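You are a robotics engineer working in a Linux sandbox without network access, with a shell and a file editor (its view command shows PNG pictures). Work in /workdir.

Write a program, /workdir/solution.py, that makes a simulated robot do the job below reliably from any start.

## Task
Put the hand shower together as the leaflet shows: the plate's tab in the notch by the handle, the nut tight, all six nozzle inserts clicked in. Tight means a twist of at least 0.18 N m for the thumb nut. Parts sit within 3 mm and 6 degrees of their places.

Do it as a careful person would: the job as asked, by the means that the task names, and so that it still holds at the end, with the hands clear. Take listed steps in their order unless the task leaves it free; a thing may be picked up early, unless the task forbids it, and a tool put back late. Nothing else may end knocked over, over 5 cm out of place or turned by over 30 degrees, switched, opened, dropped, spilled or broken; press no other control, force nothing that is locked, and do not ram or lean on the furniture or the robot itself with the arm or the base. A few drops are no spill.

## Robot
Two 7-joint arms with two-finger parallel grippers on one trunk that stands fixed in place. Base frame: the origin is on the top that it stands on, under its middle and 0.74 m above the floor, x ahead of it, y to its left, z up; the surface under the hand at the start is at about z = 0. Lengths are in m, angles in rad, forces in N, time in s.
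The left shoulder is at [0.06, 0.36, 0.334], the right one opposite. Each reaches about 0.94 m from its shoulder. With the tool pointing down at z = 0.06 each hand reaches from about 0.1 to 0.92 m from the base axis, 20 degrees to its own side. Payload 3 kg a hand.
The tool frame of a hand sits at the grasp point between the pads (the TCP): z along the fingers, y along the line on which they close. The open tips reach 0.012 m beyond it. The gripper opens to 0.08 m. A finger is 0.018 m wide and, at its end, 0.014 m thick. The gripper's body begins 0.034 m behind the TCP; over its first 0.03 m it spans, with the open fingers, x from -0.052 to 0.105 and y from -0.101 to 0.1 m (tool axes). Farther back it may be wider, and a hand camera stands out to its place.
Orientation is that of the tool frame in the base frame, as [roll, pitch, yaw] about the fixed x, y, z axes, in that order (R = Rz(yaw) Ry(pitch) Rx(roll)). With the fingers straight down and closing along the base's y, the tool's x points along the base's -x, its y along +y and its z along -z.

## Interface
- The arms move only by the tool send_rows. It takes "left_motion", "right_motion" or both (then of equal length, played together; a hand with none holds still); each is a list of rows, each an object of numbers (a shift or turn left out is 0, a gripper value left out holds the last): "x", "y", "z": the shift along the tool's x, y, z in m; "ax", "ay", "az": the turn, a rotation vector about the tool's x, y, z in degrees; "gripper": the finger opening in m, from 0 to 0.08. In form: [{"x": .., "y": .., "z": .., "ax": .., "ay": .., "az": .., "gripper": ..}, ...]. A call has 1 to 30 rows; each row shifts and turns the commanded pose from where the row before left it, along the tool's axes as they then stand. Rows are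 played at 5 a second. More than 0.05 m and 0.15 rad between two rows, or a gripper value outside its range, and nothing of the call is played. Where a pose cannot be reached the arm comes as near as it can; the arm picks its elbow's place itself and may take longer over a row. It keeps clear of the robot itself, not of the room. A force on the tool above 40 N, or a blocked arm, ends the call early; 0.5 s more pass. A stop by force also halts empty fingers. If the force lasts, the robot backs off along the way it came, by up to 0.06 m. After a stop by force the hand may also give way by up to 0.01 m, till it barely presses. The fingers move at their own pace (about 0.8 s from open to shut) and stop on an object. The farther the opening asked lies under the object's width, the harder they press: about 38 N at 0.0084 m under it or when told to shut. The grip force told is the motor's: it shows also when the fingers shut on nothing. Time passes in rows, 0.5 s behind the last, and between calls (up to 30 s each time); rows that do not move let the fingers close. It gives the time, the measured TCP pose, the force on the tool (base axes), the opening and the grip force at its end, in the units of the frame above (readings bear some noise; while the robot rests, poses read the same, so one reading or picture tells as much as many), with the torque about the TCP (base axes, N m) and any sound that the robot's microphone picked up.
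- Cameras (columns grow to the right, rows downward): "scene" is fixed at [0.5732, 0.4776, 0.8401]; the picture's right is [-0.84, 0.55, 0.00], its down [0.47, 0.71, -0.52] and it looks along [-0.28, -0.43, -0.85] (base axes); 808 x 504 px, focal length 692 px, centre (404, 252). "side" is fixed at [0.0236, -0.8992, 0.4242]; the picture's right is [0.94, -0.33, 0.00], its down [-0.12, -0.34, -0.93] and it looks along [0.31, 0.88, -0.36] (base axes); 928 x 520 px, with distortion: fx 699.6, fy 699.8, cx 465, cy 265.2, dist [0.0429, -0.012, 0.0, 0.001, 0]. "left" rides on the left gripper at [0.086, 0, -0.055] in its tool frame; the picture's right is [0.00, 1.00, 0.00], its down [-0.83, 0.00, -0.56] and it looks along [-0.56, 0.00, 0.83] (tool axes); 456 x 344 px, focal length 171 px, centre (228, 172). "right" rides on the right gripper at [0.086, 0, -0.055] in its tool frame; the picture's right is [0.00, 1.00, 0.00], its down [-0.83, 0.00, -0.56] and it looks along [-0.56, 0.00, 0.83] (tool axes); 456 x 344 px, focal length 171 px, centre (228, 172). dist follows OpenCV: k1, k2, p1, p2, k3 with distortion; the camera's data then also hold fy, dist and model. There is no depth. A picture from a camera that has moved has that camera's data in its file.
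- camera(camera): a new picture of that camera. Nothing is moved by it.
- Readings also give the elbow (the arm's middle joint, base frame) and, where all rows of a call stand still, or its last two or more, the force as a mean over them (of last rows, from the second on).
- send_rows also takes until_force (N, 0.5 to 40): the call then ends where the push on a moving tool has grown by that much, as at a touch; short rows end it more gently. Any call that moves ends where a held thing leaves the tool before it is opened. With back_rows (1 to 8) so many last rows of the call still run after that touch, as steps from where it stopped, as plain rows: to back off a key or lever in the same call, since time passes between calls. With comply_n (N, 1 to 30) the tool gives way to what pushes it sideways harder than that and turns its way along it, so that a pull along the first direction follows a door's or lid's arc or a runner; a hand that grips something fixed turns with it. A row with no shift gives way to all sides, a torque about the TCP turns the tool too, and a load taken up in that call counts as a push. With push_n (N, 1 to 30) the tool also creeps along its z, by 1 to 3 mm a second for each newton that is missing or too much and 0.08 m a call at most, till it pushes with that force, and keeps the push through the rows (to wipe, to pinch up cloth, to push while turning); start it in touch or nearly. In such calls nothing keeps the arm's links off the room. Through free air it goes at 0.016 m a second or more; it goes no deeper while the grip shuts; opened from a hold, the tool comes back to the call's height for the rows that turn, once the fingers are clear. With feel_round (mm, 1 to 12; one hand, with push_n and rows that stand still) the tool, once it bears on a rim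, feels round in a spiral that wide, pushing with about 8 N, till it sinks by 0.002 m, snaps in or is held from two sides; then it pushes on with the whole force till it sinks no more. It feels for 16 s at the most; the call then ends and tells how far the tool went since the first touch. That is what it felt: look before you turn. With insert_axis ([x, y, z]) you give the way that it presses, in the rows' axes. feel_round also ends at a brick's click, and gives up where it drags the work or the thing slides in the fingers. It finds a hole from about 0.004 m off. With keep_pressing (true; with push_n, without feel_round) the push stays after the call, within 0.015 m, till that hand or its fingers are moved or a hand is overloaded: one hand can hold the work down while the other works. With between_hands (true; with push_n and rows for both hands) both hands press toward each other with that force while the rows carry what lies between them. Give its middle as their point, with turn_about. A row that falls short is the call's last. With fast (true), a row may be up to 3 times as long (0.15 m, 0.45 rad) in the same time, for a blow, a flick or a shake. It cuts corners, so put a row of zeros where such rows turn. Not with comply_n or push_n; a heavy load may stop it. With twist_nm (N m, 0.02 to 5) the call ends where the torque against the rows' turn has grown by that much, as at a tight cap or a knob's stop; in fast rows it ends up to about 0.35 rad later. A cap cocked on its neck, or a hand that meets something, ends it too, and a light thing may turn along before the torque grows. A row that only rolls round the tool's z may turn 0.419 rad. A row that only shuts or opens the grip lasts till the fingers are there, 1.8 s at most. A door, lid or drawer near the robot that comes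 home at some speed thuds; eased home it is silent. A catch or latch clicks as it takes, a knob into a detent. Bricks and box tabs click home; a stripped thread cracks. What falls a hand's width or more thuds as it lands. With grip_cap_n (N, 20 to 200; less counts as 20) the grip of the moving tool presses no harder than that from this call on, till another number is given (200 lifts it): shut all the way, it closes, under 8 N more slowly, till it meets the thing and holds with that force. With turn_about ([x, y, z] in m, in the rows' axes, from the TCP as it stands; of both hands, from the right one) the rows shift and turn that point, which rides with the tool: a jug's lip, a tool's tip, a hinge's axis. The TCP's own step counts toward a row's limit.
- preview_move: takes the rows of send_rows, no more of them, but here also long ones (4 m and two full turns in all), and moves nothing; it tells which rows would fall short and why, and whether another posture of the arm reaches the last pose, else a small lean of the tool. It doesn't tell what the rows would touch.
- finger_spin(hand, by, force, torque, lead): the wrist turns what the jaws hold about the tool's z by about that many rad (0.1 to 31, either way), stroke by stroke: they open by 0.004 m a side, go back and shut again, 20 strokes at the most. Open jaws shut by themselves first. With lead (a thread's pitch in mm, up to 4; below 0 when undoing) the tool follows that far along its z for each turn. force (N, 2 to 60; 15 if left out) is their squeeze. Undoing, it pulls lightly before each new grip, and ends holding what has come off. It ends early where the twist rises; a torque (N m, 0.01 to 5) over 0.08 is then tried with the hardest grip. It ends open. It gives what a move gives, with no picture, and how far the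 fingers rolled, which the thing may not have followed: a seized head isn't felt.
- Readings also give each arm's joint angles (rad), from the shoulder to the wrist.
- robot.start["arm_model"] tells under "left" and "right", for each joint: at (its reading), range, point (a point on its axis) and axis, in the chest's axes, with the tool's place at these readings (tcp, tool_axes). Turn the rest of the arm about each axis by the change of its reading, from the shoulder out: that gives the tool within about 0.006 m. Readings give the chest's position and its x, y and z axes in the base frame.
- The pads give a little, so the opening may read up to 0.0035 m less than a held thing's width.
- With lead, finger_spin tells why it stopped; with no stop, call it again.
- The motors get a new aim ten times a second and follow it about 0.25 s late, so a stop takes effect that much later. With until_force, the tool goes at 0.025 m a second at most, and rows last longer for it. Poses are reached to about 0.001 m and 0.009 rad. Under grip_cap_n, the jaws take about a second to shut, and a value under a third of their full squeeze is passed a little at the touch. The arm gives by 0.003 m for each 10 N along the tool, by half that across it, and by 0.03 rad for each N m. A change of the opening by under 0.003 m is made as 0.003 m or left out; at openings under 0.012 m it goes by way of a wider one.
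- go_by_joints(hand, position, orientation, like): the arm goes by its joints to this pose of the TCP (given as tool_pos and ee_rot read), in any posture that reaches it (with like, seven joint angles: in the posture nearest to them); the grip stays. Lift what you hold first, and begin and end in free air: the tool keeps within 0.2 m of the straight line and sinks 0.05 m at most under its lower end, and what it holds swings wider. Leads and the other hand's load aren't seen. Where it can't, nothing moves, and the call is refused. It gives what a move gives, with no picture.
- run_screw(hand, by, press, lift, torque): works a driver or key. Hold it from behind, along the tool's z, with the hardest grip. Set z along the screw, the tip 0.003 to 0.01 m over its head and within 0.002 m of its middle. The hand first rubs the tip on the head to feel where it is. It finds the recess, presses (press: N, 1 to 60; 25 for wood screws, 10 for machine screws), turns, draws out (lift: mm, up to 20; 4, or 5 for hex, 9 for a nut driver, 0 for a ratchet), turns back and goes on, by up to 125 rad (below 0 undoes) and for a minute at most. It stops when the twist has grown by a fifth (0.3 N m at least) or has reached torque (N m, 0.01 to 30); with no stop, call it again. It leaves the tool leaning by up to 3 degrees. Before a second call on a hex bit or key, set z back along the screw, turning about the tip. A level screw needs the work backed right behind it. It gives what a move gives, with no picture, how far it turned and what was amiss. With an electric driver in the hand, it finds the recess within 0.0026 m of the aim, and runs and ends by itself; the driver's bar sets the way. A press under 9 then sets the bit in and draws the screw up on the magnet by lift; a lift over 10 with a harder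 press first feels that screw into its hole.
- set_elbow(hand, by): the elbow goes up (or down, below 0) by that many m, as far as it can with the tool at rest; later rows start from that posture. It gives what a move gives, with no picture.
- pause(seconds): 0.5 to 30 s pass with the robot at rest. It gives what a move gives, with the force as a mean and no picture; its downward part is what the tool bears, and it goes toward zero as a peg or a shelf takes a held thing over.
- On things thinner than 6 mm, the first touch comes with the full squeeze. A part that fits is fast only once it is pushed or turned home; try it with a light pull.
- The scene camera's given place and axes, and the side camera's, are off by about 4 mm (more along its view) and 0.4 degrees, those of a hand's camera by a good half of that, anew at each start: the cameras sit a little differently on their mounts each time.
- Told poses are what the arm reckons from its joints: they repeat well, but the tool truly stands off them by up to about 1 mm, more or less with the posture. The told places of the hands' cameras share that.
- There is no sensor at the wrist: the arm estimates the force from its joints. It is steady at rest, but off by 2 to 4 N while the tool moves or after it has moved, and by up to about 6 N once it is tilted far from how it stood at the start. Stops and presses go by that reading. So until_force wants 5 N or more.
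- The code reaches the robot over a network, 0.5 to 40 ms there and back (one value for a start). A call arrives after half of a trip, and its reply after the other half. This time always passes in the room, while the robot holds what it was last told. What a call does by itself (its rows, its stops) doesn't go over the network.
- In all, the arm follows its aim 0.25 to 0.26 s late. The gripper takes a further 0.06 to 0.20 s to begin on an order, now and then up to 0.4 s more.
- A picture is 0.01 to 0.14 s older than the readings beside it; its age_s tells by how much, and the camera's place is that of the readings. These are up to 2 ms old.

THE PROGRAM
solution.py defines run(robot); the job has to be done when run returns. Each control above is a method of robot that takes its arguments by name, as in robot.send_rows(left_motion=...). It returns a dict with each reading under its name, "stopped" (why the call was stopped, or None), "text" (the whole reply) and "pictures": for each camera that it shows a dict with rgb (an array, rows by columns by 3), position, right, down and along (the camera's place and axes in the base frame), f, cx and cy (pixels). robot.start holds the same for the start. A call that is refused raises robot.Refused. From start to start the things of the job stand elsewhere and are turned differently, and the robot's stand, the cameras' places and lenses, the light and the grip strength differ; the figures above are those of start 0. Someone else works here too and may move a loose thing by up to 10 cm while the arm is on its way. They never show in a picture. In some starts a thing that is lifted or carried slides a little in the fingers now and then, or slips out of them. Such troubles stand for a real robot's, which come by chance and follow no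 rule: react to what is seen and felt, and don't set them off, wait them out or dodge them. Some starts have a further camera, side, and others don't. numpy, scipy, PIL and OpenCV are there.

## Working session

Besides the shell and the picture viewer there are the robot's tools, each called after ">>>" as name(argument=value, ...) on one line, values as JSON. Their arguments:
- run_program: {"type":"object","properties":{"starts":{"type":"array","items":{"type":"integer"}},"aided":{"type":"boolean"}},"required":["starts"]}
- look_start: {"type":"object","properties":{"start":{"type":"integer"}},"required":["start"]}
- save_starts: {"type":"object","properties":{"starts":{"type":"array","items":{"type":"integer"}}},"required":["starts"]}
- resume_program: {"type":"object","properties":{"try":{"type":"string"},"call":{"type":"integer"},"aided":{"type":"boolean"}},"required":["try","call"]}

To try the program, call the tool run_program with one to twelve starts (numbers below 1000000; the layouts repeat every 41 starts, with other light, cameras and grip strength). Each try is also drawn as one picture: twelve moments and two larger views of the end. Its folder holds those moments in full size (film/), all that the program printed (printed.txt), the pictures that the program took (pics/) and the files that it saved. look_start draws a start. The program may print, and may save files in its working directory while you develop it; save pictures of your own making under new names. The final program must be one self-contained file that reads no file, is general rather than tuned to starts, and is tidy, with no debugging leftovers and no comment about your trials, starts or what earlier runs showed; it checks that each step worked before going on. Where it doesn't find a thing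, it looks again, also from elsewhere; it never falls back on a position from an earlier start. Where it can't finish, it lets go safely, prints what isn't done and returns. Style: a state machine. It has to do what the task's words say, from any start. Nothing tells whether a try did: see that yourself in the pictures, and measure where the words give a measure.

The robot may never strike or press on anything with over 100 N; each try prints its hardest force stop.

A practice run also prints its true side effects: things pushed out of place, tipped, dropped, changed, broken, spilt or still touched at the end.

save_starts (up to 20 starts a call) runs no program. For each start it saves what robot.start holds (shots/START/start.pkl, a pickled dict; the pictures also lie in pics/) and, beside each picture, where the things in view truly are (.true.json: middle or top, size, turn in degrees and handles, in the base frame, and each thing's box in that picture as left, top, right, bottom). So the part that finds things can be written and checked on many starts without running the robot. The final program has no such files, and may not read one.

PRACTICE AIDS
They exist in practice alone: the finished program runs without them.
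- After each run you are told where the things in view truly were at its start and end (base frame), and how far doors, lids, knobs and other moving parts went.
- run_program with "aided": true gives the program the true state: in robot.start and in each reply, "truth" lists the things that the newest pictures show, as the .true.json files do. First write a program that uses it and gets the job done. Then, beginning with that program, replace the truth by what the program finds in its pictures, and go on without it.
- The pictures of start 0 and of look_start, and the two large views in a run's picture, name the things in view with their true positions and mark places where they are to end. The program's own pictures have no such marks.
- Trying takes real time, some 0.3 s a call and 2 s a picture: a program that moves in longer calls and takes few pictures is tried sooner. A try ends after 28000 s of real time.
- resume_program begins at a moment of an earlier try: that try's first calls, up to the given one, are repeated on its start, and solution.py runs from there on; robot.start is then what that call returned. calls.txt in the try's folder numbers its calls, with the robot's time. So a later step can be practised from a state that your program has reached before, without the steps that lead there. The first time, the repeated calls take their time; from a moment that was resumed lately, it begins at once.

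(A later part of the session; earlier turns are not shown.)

View /workdir/dev/m.png

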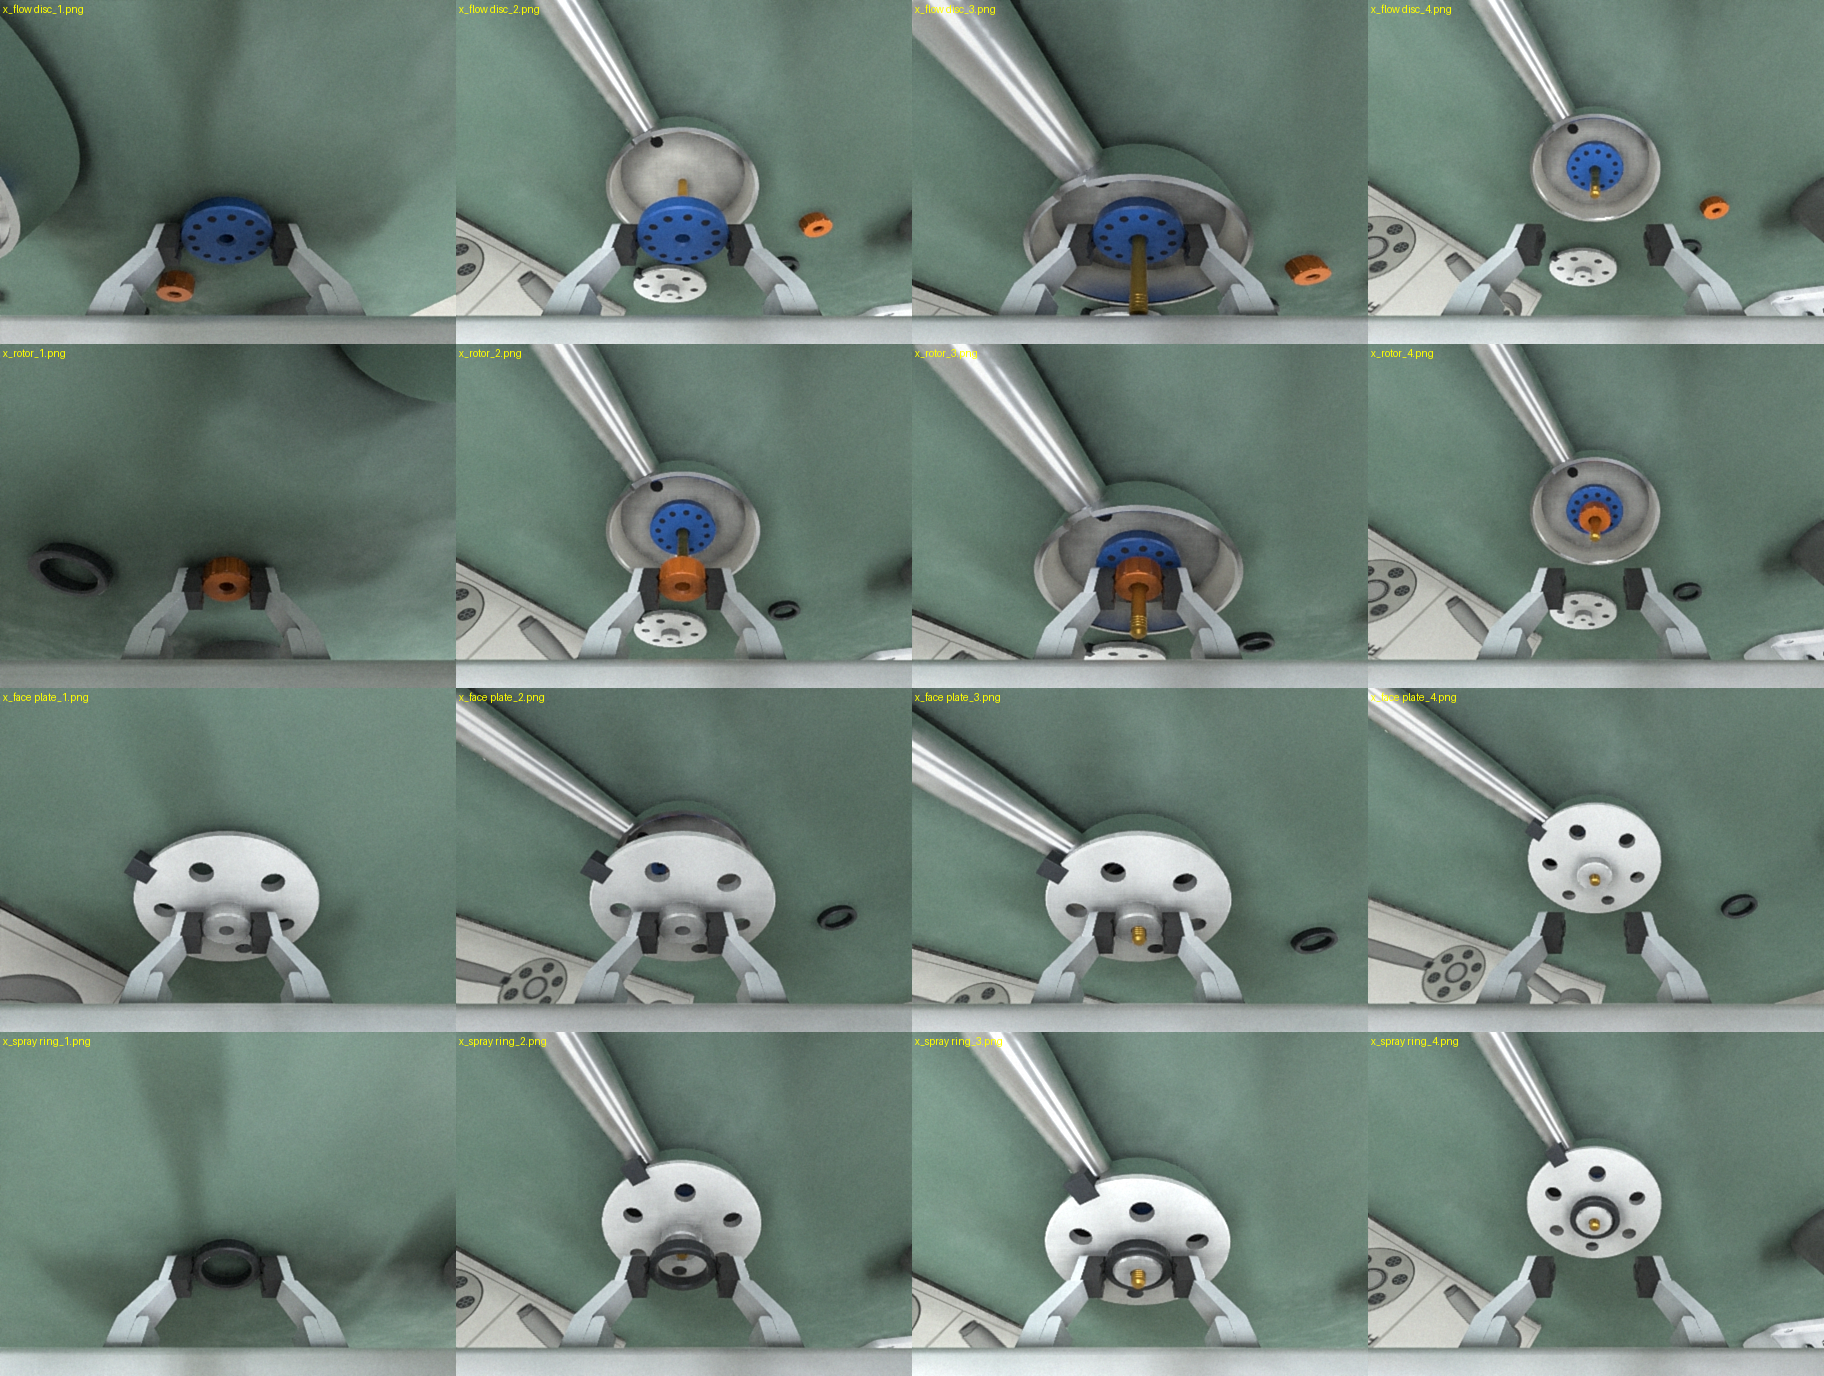

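```bash
cd /workdir; ls; ls dev runs; cat dev/lib0.py; cat dev/kin0.py
```

```text
dev
pics
runs
shots
solution.py
start0
dev:
cal_left1.npy
geo.py
kin0.py
lib0.py
m.png
m2.png
mont.py
sc0.png
sc1.png
sc2.png
sc3.png
sum.py
sum2.py
t1.py
t2.py
t3.py
t4.py

runs:
002_start1
005_start1
006_start13
007_start1
008_start1
import numpy as np, pickle, time
from scipy.spatial.transform import Rotation as Rot
from PIL import Image
def Rdown(yaw=0.0, tilt=0.0):
    # yaw (deg) about base z; tilt (deg) about the tool y
    return Rot.from_euler('z',yaw,degrees=True).as_matrix()@np.diag([-1.,1,-1])@Rot.from_euler('y',tilt,degrees=True).as_matrix()
class B:
    def __init__(s,robot):
        s.r=robot; s.last=robot.start; s.n=0; s.shots=[]
        s.cmd={h:s.pose(h) for h in('left','right')}
    def pose(s,h):
        return np.array(s.last[h+'_tool_pos']),Rot.from_euler('xyz',s.last[h+'_ee_rot']).as_matrix()
    def rows(s,h,p,R,step=0.045,ang=0.14,n=None,grip=None):
        p0,R0=s.cmd[h]; p=np.array(p,float)
        rv=Rot.from_matrix(R0.T@R).as_rotvec()
        n=n or int(max(1,np.ceil(np.linalg.norm(p-p0)/step),np.ceil(np.linalg.norm(rv)/ang)))
        out=[];Rc=R0
        for i in range(n):
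            d=Rc.T@(p-p0)/n; a=np.degrees(rv/n)
            r=dict(x=d[0],y=d[1],z=d[2],ax=a[0],ay=a[1],az=a[2]); r={k:float(v) for k,v in r.items()}
            if grip is not None: r['gripper']=grip
            out.append(r); Rc=Rc@Rot.from_rotvec(rv/n).as_matrix()
        return out
    def move(s,h,p,R=None,grip=None,step=0.045,n=None,show=False,**kw):
        if R is None: R=s.cmd[h][1]
        rows=s.rows(h,p,R,step=step,n=n,grip=grip)
        while rows:
            s.last=s.r.send_rows(**{h+'_motion':rows[:30]},**kw); rows=rows[30:]
        s.cmd[h]=(np.array(p,float),R)
        q,Q=s.pose(h)
        print(h,'to',np.round(p,4),'err mm',np.round((q-p)*1e3,1),'deg',np.round(np.degrees(Rot.from_matrix(Q@R.T).as_rotvec()),2),'F',s.last[h+'_force'],'w',s.last[h+'_width'],'stop',s.last['stopped'],'t',s.last['t'],list(s.last.get('pictures',{})))
        if show or s.last['stopped']: print(s.last['text'])
        if s.last['stopped']: s.cmd[h]=s.pose(h)
        return s.last
    def shot(s,cam,name):
        r=s.r.camera(camera=cam); p=r['pictures'][cam]
        Image.fromarray(p['rgb']).save(f'x_{name}.png')
        s.shots.append(dict(name=name,cam=cam,pic=p,read={k:v for k,v in r.items() if k!='pictures'},last={k:v for k,v in s.last.items() if k!='pictures'}))
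        pickle.dump(s.shots,open('x_shots.pkl','wb'))
        return r
np.set_printoptions(precision=3,suppress=True,linewidth=200)
def eul(R): return [float(a) for a in Rot.from_matrix(R).as_euler('xyz')]
def goj(b,h,p,R,like=None):
    kw={} if like is None else dict(like=[float(a) for a in like])
    try:
        r=b.r.go_by_joints(hand=h,position=[float(a) for a in p],orientation=eul(R),**kw)
    except b.r.Refused as e:
        print('REFUSED',e); return False
    b.last=r; b.cmd[h]=(np.array(p,float),R); print('goj',p,r[h+'_joint angles'],'like',like,'err',(np.array(r[h+'_tool_pos'])-p)*1e3,r['t'],r['stopped']); return True
def go(b,h,p,R):
    q0=np.array(b.last[h+'_joint angles'])
    Q=[q for q in allik(h,p,R,0.03) if abs(q[4])<1.8 and abs(q[0])<2 and abs(q[2])<2]
    if not Q: print('no ik',p); return False
    q=min(Q,key=lambda q:q[2]**2+0.1*np.sum((q-q0)**2)+np.sum(0.05/margin(q)))
    return goj(b,h,p,R,q)
def brief(r,h):
    t=[l for l in r['text'].split('\n') if not any(l.startswith(k) for k in('left_','right_','chest','t:','left joints','right joints'))]
    print('   ',h,r['t'],r[h+'_tool_pos'],'F',r[h+'_force'],'T',r[h+'_wrist_torque'],'w',r[h+'_width'],'g',r[h+'_finger_force'],t)
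def rows(b,h,R,**kw):
    r=b.last=b.r.send_rows(**{h+'_motion':R},**kw); brief(r,h)
    if r['stopped'] or any(k in kw for k in('push_n','comply_n','twist_nm','until_force')): b.cmd[h]=b.pose(h)
    return r
def grip(b,h,w,**kw): return rows(b,h,[dict(gripper=w)],**kw)
def things(b,cam='scene',names=None):
    r=b.r.camera(camera=cam)
    for t in r['truth']:
        if names is None or t['name'] in names: print('      ',t)
    return r['truth']
def down(b,h,z,step=0.004,**kw):
    p,R=b.cmd[h]; rs=b.rows(h,[p[0],p[1],z],R,step=step); b.cmd[h]=(np.array([p[0],p[1],z]),R)
    r=b.last=b.r.send_rows(**{h+'_motion':rs},**kw); brief(r,h)
    if r['stopped']: b.cmd[h]=b.pose(h)
    return r
import numpy as np
from scipy.spatial.transform import Rotation as Rot
RANGE=np.array([[-2.86234, 2.86234], [-1.72788, 1.72788], [-2.86234, 2.86234], [0.10472, 3.03687], [-2.86234, 2.86234], [-0.57596, 3.12414], [-3.64774, 2.07694]])
SH={'right':np.array([.06,-.36,.334]),'left':np.array([.06,.36,.334])}
SG={'right':np.ones(7),'left':np.array([-1,1,-1,1,-1,1,-1.])}
def Rz(a): c,s=np.cos(a),np.sin(a); return np.array([[c,-s,0],[s,c,0],[0,0,1]])
def Ry(a): c,s=np.cos(a),np.sin(a); return np.array([[c,0,s],[0,1,0],[-s,0,c]])
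def fk(h,q):
    q=np.array(q)*SG[h]; S=SH[h]
    R1=Rz(q[0]);R2=R1@Ry(q[1]);R3=R2@Rz(q[2]);E=S+R3@[.0825,0,.316]
    R4=R3@Ry(q[3]);W=E+R4@[-.0825,0,.384];R5=R4@Rz(q[4]);R6=R5@Ry(q[5]);O=W+R6@[-.088,0,0]
    R7=R6@Rz(q[6]);p=O+R7@[0,0,.207]
    return p,R7,dict(S=S,E=E,W=W,O=O,R1=R1,R2=R2,R3=R3,R4=R4,R5=R5,R6=R6)
def ik(h,p,R,q7):
    sg=SG[h];S=SH[h];R6=R@Rz(-q7*sg[6]);W=p-.207*R[:,2]+.088*R6[:,0];v=W-S;d=np.linalg.norm(v)
    a=np.hypot(.0825,.316);b=np.hypot(.0825,.384);c=(d*d-a*a-b*b)/(2*a*b)
    if abs(c)>1:return []
    q4=np.arccos(c)+np.arctan2(.0825,.316)+np.arctan2(.0825,.384)
    w4=Ry(-q4)@[.0825,0,.316]+[-.0825,0,.384]
    v6=R6.T@v;r=np.hypot(v6[0],v6[2])
    if r<abs(w4[2]):return []
    out=[]
    for s in(1,-1):
        q6=np.arctan2(-v6[0],v6[2])+s*np.arccos(w4[2]/r)
        q6=(q6+1.5)%(2*np.pi)-1.5
        v5=Ry(q6)@v6;q5=-np.arctan2(v5[1]*np.sign(w4[0]),v5[0]*np.sign(w4[0]))
        R3=R6@Ry(-q6)@Rz(-q5)@Ry(-q4)
        for t in(1,-1):
            q2=t*np.arccos(np.clip(R3[2,2],-1,1));q1=np.arctan2(t*R3[1,2],t*R3[0,2]);q3=np.arctan2(t*R3[2,1],-t*R3[2,0])
            q=np.array([q1,q2,q3,q4,q5,q6,q7*sg[6]])*sg
            if np.all(q>RANGE[:,0])and np.all(q<RANGE[:,1]):out.append(q)
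    return out
def allik(h,p,R,step=0.05):
    return [q for q7 in np.arange(-3.6,2.07,step) for q in ik(h,np.array(p),R,q7)]
def margin(q): return np.minimum(q-RANGE[:,0],RANGE[:,1]-q)
```

```bash
cd /workdir; cat dev/geo.py; cat dev/t2.py; cat dev/t4.py; cat dev/sum2.py; sed -n '/^def run/,$p' solution.py
```

```text
import numpy as np,pickle,cv2
from scipy.spatial.transform import Rotation as Rot
from scipy.ndimage import map_coordinates,gaussian_filter
from scipy.optimize import least_squares
from PIL import Image
np.set_printoptions(precision=3,suppress=True,linewidth=200)
def load(run): return {s['name']:s for s in pickle.load(open(f'/workdir/runs/{run}/x_shots.pkl','rb'))}
def cam(s,cal=np.zeros(6)):
    p=s['pic'];R=np.array([p['right'],p['down'],p['along']]).T
    R=Rot.from_matrix(R).as_matrix()
    return p['position']+R@cal[:3]*1e-3,R@Rot.from_rotvec(np.radians(cal[3:6])).as_matrix(),p['f']*(1+(cal[6] if len(cal)>6 else 0)),np.array([p['cx'],p['cy']])-0.5
def proj(c,X):
    Y=(X-c[0])@c[1];return Y[...,:2]/Y[...,2:]*c[2]+c[3]
def back(c,uv,z):
    d=c[1]@np.append((np.array(uv)-c[3])/c[2],1);return c[0]+d*(z-c[0][2])/d[2]
def circ(x,y,z,r,a): return np.stack([x+r*np.cos(a),y+r*np.sin(a),z+0*a],-1)
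def ortho(s,cal,xy,z,half,res):
    g=np.arange(-half,half,res);X,Y=np.meshgrid(xy[0]+g,xy[1]-g)
    uv=proj(cam(s,cal),np.stack([X,Y,z+0*X],-1)).astype(np.float32)
    return cv2.remap(s['pic']['rgb'],uv[...,0],uv[...,1],cv2.INTER_CUBIC)
def edges(s,c,X,N,sign,w=2.5,ch=None):
    img=s['pic']['rgb'].astype(float)@(np.ones(3)/3 if ch is None else np.array(ch,float))
    u=proj(c,X);T=np.cross([0,0,1],N);t=proj(c,X+1e-4*T)-u;n=np.stack([t[:,1],-t[:,0]],1);n/=np.linalg.norm(n,axis=1)[:,None]
    n*=np.sign(np.sum(n*(proj(c,X+1e-4*N)-u),1))[:,None]
    k=np.arange(-w,w+.01,.1);P=u[:,None]+k[None,:,None]*n[:,None]
    f=lambda P:map_coordinates(img,[P[...,1],P[...,0]],order=3,mode='nearest')
    g=(f(P+.5*n[:,None])-f(P-.5*n[:,None]))*sign
    i=g.argmax(1);return u+k[i][:,None]*n,n,g.max(1)
def zoom(s,cal,centre,circles,half=60,sc=7):
    c=cam(s,cal);u=proj(c,np.array(centre)).round().astype(int)
    M=np.array([[sc,0,-(u[0]-half)*sc],[0,sc,-(u[1]-half)*sc]],float)
    im=cv2.warpAffine(s['pic']['rgb'],M,(2*half*sc,2*half*sc),flags=cv2.INTER_CUBIC)
    im=(255*(im/255.)**0.75).astype(np.uint8)
    for C in circles:
        for p in proj(c,circ(*C,np.linspace(0,2*np.pi,37))):
            cv2.circle(im,tuple(((p-(u-half))*sc).round().astype(int).tolist()),1,(255,0,0),-1)
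    return im
def save(ims,cols,f='/workdir/dev/m.png'):
    h=max(i.shape[0] for i in ims);w=max(i.shape[1] for i in ims);W=np.zeros((h*((len(ims)+cols-1)//cols),w*cols,3),np.uint8)
    for k,i in enumerate(ims):W[k//cols*h:k//cols*h+i.shape[0],k%cols*w:k%cols*w+i.shape[1]]=i
    Image.fromarray(W).save(f)
from geo import *
S=load('007_start1')
V=[S[k] for k in S if k.startswith('plate')]+[S[k] for k in ('sv0','sv1','sv2','cab0')]
a=np.linspace(0,2*np.pi,24,endpoint=False)
# x: cal6, cx,cy,z,yaw,hole circle, hole r, R, zb, rb, rbore
x=np.r_[np.zeros(6),352,-22,7,-70,38,6.5,56,19,14,4.5]
def model(x):
    cx,cy,z,yaw,hc,hr,R,zb,rb,bore=x[6:];out=[]
    for k in range(6):
        t=np.radians(yaw+30+60*k);out.append(((cx+hc*np.cos(t))/1e3,(cy+hc*np.sin(t))/1e3,z/1e3,hr/1e3,1))
    out.append((cx/1e3,cy/1e3,z/1e3,R/1e3,-1));out.append((cx/1e3,cy/1e3,zb/1e3,bore/1e3,1));out.append((cx/1e3,cy/1e3,zb/1e3,rb/1e3,-1))
    return out
N=np.stack([np.cos(a),np.sin(a),0*a],1)
for it,w in enumerate((4,3,2,1.5,1.2,1.2)):
    obs=[]
    for s in V:
        c=cam(s,x[:6])
        for k,m in enumerate(model(x)):
            u,n,g=edges(s,c,circ(*m[:4],a),N,m[4],w);obs.append((s,k,u,n,g>6))
    def res(x):
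        M=model(x);return np.concatenate([np.full(30,x[13]-19),x[:3]/2.3*.3,x[3:6]/.25*.3]+[(np.sum((proj(cam(s,x[:6]),circ(*M[k][:4],a))-u)*n,1))[ok] for s,k,u,n,ok in obs])
    r=least_squares(res,x,loss='soft_l1',f_scale=w/8);x=r.x;print(x,np.median(np.abs(r.fun)))
np.save('cal_left1.npy',x[:6])
save([zoom(s,x[:6],[.352,-.022,.01],[m[:4] for m in model(x)],85,5) for s in V[:1]+V[4:7]],2)

for s in V:
    o=[q for q in obs if q[0] is s];M=model(x)
    A=np.concatenate([n[ok] for _,k,u,n,ok in o]);b=np.concatenate([np.sum((proj(cam(s,x[:6]),circ(*M[k][:4],a))-u)*n,1)[ok] for _,k,u,n,ok in o]);m=np.abs(b)<.8
    print(s['name'],np.linalg.lstsq(A[m],b[m],rcond=None)[0],s['pic']['age_s'],s['last']['left_tool_pos'],s['pic']['position'])
from geo import *
S=load('007_start1');cal=np.load('cal_left1.npy')
a=np.linspace(0,2*np.pi,48,endpoint=False);N=np.stack([np.cos(a),np.sin(a),0*a],1)
def fit(V,x,model,cal=cal,ws=(4,3,2,1.5,1.2),thr=5,name=''):
    x=np.array(x,float)
    for w in ws:
        obs=[]
        for s in V:
            c=cam(S[s],cal)
            for k,m in enumerate(model(x)):
                X=circ(*np.array(m[:4])/1e3,a);u,n,g=edges(S[s],c,X,N,m[4],w,m[5]);ok=g>thr
                if len(m)>6:
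                    v=c[0]-X;v=v[:,:2]/np.linalg.norm(v[:,:2],axis=1)[:,None];ok&=np.sum(v*N[:,:2],1)*m[6]>0.15
                obs.append((c,k,u,n,ok))
        def res(x):
            M=model(x);return np.concatenate([(np.sum((proj(c,circ(*np.array(M[k][:4])/1e3,a))-u)*n,1))[ok] for c,k,u,n,ok in obs])
        r=least_squares(res,x,loss='soft_l1',f_scale=w/8);x=r.x
    print(name,x,np.median(np.abs(r.fun)),len(r.fun));return x
B=[k for k in S if k.startswith('body')]
G=[1,-2,1];Y=[.5,.5,-1];L=None
x=fit(B,[230.5,-188,34,56],lambda x:[(*x,-1,G)],name='rim')
x=fit(B,[230.5,-188,34,56],lambda x:[(*x,-1,G,-1)],name='rim far')
fit(B,[230.5,-188,56.5,3.3,11,4],lambda x:[(x[0],x[1],x[2],x[3],-1,Y,-1),(x[0],x[1],x[4],x[5],-1,Y,1)],name='stud',ws=(2,1.5,1))
print([back(cam(S[k],cal),proj(cam(S[k],cal),np.array([.2305,-.188,.03])).round()+(np.array(p)/5-85),z) for k,p in(('body_90_0.075',(437,124)),('body_-30_0.075',(1073-850,441))) for z in(.010,.012,.014)])
fit(B[1:],[228.5,-226,12,4.5],lambda x:[(*x,1,L)],name='inlet',ws=(6,4,2,1.5,1))
D=['rotor_120_0.025','disc_100_0.025']
fit(D,[109,-134,9,20,2.3,2],lambda x:[(x[0]+x[3]*np.cos(np.radians(x[5]+30*k)),x[1]+x[3]*np.sin(np.radians(x[5]+30*k)),x[2],x[4],1,[0,0,1]) for k in range(12)],name='disc dots')
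fit(D,[109,-134,8,27],lambda x:[(*x,-1,[-1,0,1],-1)],name='disc rim')
fit(D,[109,-134,7.5,4.5],lambda x:[(*x,1,[0,0,1],-1)],name='disc bore',ws=(2,1.5,1))
fit(D,[109,-134,9,6],lambda x:[(*x,1,[0,0,1])],name='disc chamfer',ws=(1.5,1,1),thr=2)
D=['rotor_120_0.025','ring_90_0.025','ring_0_0.025','disc_100_0.025']
fit(D,[137,-61,12,13.5],lambda x:[(*x,-1,[1,0,0])],name='rotor rim')
fit(D,[137,-61,10.5,4.5],lambda x:[(*x,1,[1,0,0],-1)],name='rotor bore',ws=(2,1.5,1))
fit(D,[137,-61,12,6],lambda x:[(*x,1,[1,0,0])],name='rotor chamfer',ws=(1.5,1,1),thr=2)
D=['ring_90_0.025','ring_0_0.025','post0','sv2']
fit(D,[186,15,8,20],lambda x:[(*x,1,[-.5,1,-.5],-1)],name='ring outer',thr=2)
fit(D,[186,15,8,14.5],lambda x:[(*x,-1,[-.5,1,-.5],1)],name='ring inner',thr=2)
fit(D,[186,15,0,14.5],lambda x:[(*x,-1,[0,1,0],-1)],name='ring inner bottom',thr=2)
fit(D,[186,15,0,20],lambda x:[(*x,1,[0,1,0],1)],name='ring outer bottom',thr=2)
D=['ins_0','ins_-80','nut0','nut2','nut1']
for p in((349,-425),(349,-480),(401,-480)):
  fit(D,[*p,22,10,14,10],lambda x:[(*x[:4],1,[1,0,-1],-1),(x[0],x[1],x[4],x[5],1,[1,0,-1],1)],cal=np.zeros(6),name='ins')
fit(['nut0','nut1','nut2'],[236,-490,12,14.5],lambda x:[(*x,-1,L)],cal=np.zeros(6),name='nut')
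# room
def tri(obs):
    A=[];b=[]
    for k,uv in obs:
        c=cam(S[k],cal);d=c[1]@np.append((np.array(uv)/1.35-c[3])/c[2],1);d/=np.linalg.norm(d);P=np.eye(3)-np.outer(d,d);A.append(P);b.append(P@c[0])
    return np.linalg.lstsq(np.vstack(A),np.hstack(b),rcond=None)[0]
print('table corner',back(cam(S['cab0'],cal),np.array([459,272])/1.35,0),back(cam(S['sv0'],cal),np.array([510,790-464])/1.35,0))
print('leaflet foot',back(cam(S['sv0'],cal),np.array([326,700-464])/1.35,0),back(cam(S['sv0'],cal),np.array([53,688-464])/1.35,0),'top',tri([('cab0',(236,375)),('cab1',(1001-615,226))]))
print('bracket',tri([('cab1',(690-615,372)),('cab2',(1507-1230,368))]),tri([('cab1',(1017-615,372)),('cab2',(1507-1230,368))]))
print('post',tri([('post0',(308,1241-928)),('post1',(912-615,1232-928))]),tri([('post0',(358,1238-928)),('sv1',(700-615,660-464))]),tri([('post0',(342,1350-928)),('post1',(982-615,1350-928))]))
print(back(cam(S['sv1'],cal),np.array([735-615,625-464])/1.35,0),back(cam(S['sv2'],cal),np.array([1710-1230,645-464])/1.35,0))
import json,pickle,glob,numpy as np
def truth(s):
    th={}
    for f in glob.glob(f'/workdir/shots/{s}/pics/*.true.json'):
        for t in json.load(open(f))['things']:
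            th[(t['name'],tuple(t['centre']))]=t
    return list(th.values())
if __name__=='__main__':
  for s in range(41):
    d=pickle.load(open(f'shots/{s}/start.pkl','rb'))
    am=d['arm_model']
    T={t['name']:t for t in truth(s)}
    b=T['shower body'];y=np.radians(b['yaw']);head=np.array(b['centre'][:2])-0.073*np.array([np.cos(y),np.sin(y)])
    R=np.array([.06,-.36]);L=np.array([.06,.36])
    n=np.array(T['thumb nut']['centre'][:2])
    f=lambda k:np.round(np.linalg.norm(np.array(T[k]['centre'][:2])-L),2) if k in T else None
    print(s,am['right']['point'][0],am['left']['point'][0],'head',head.round(3),'dR',np.linalg.norm(head-R).round(3),'dL',np.linalg.norm(head-L).round(3),'nut dR',np.linalg.norm(n-R).round(3),'az',np.degrees(np.arctan2(*(n-R)[::-1])).round(),'L:',[f(k) for k in('flow disc','rotor','face plate','spray ring')],'plate-body yaw',T['face plate']['yaw']-b['yaw'])
def run(robot):
    b=B(robot); h='left'
    b.move('right',[0.35,-0.65,0.3])
    b.move('left',[0.42,0.1,0.33])
    go(b,h,[0.3,0.0,0.2],Rdown(0))
    head=np.array([.2308,-.1884])
    for name,p,yaw,yaw2,zg,w,dz in (('flow disc',[.1084,-.1337],100,60,.0135,.054,.013),('rotor',[.137,-.0616],150,60,.0135,.028,.022),('face plate',[.3512,-.0188],60,37,.023,.028,.031),('spray ring',[.1858,.0146],90,60,.0135,.041,.041)):
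        print('=====',name)
        go(b,h,p+[0.12],Rdown(yaw)); grip(b,h,min(.08,w+.02))
        down(b,h,zg+.015,.02); down(b,h,zg,until_force=8)
        b.shot(h,name+'_0')
        grip(b,h,0.0,grip_cap_n=20); rows(b,h,[{}]*3)
        b.shot(h,name+'_1')
        down(b,h,.12,.02)
        go(b,h,[*head,0.12],Rdown(yaw2))
        down(b,h,.060+zg,.02); b.shot(h,name+'_2')
        things(b,h,[name,'shower body'])
        down(b,h,zg+dz-.003,.003,until_force=8)
        rows(b,h,[{}]*3)
        b.shot(h,name+'_3')
        grip(b,h,w+.008)
        down(b,h,.1,.02); b.shot(h,name+'_4')
        things(b,h,[name,'shower body'])
```

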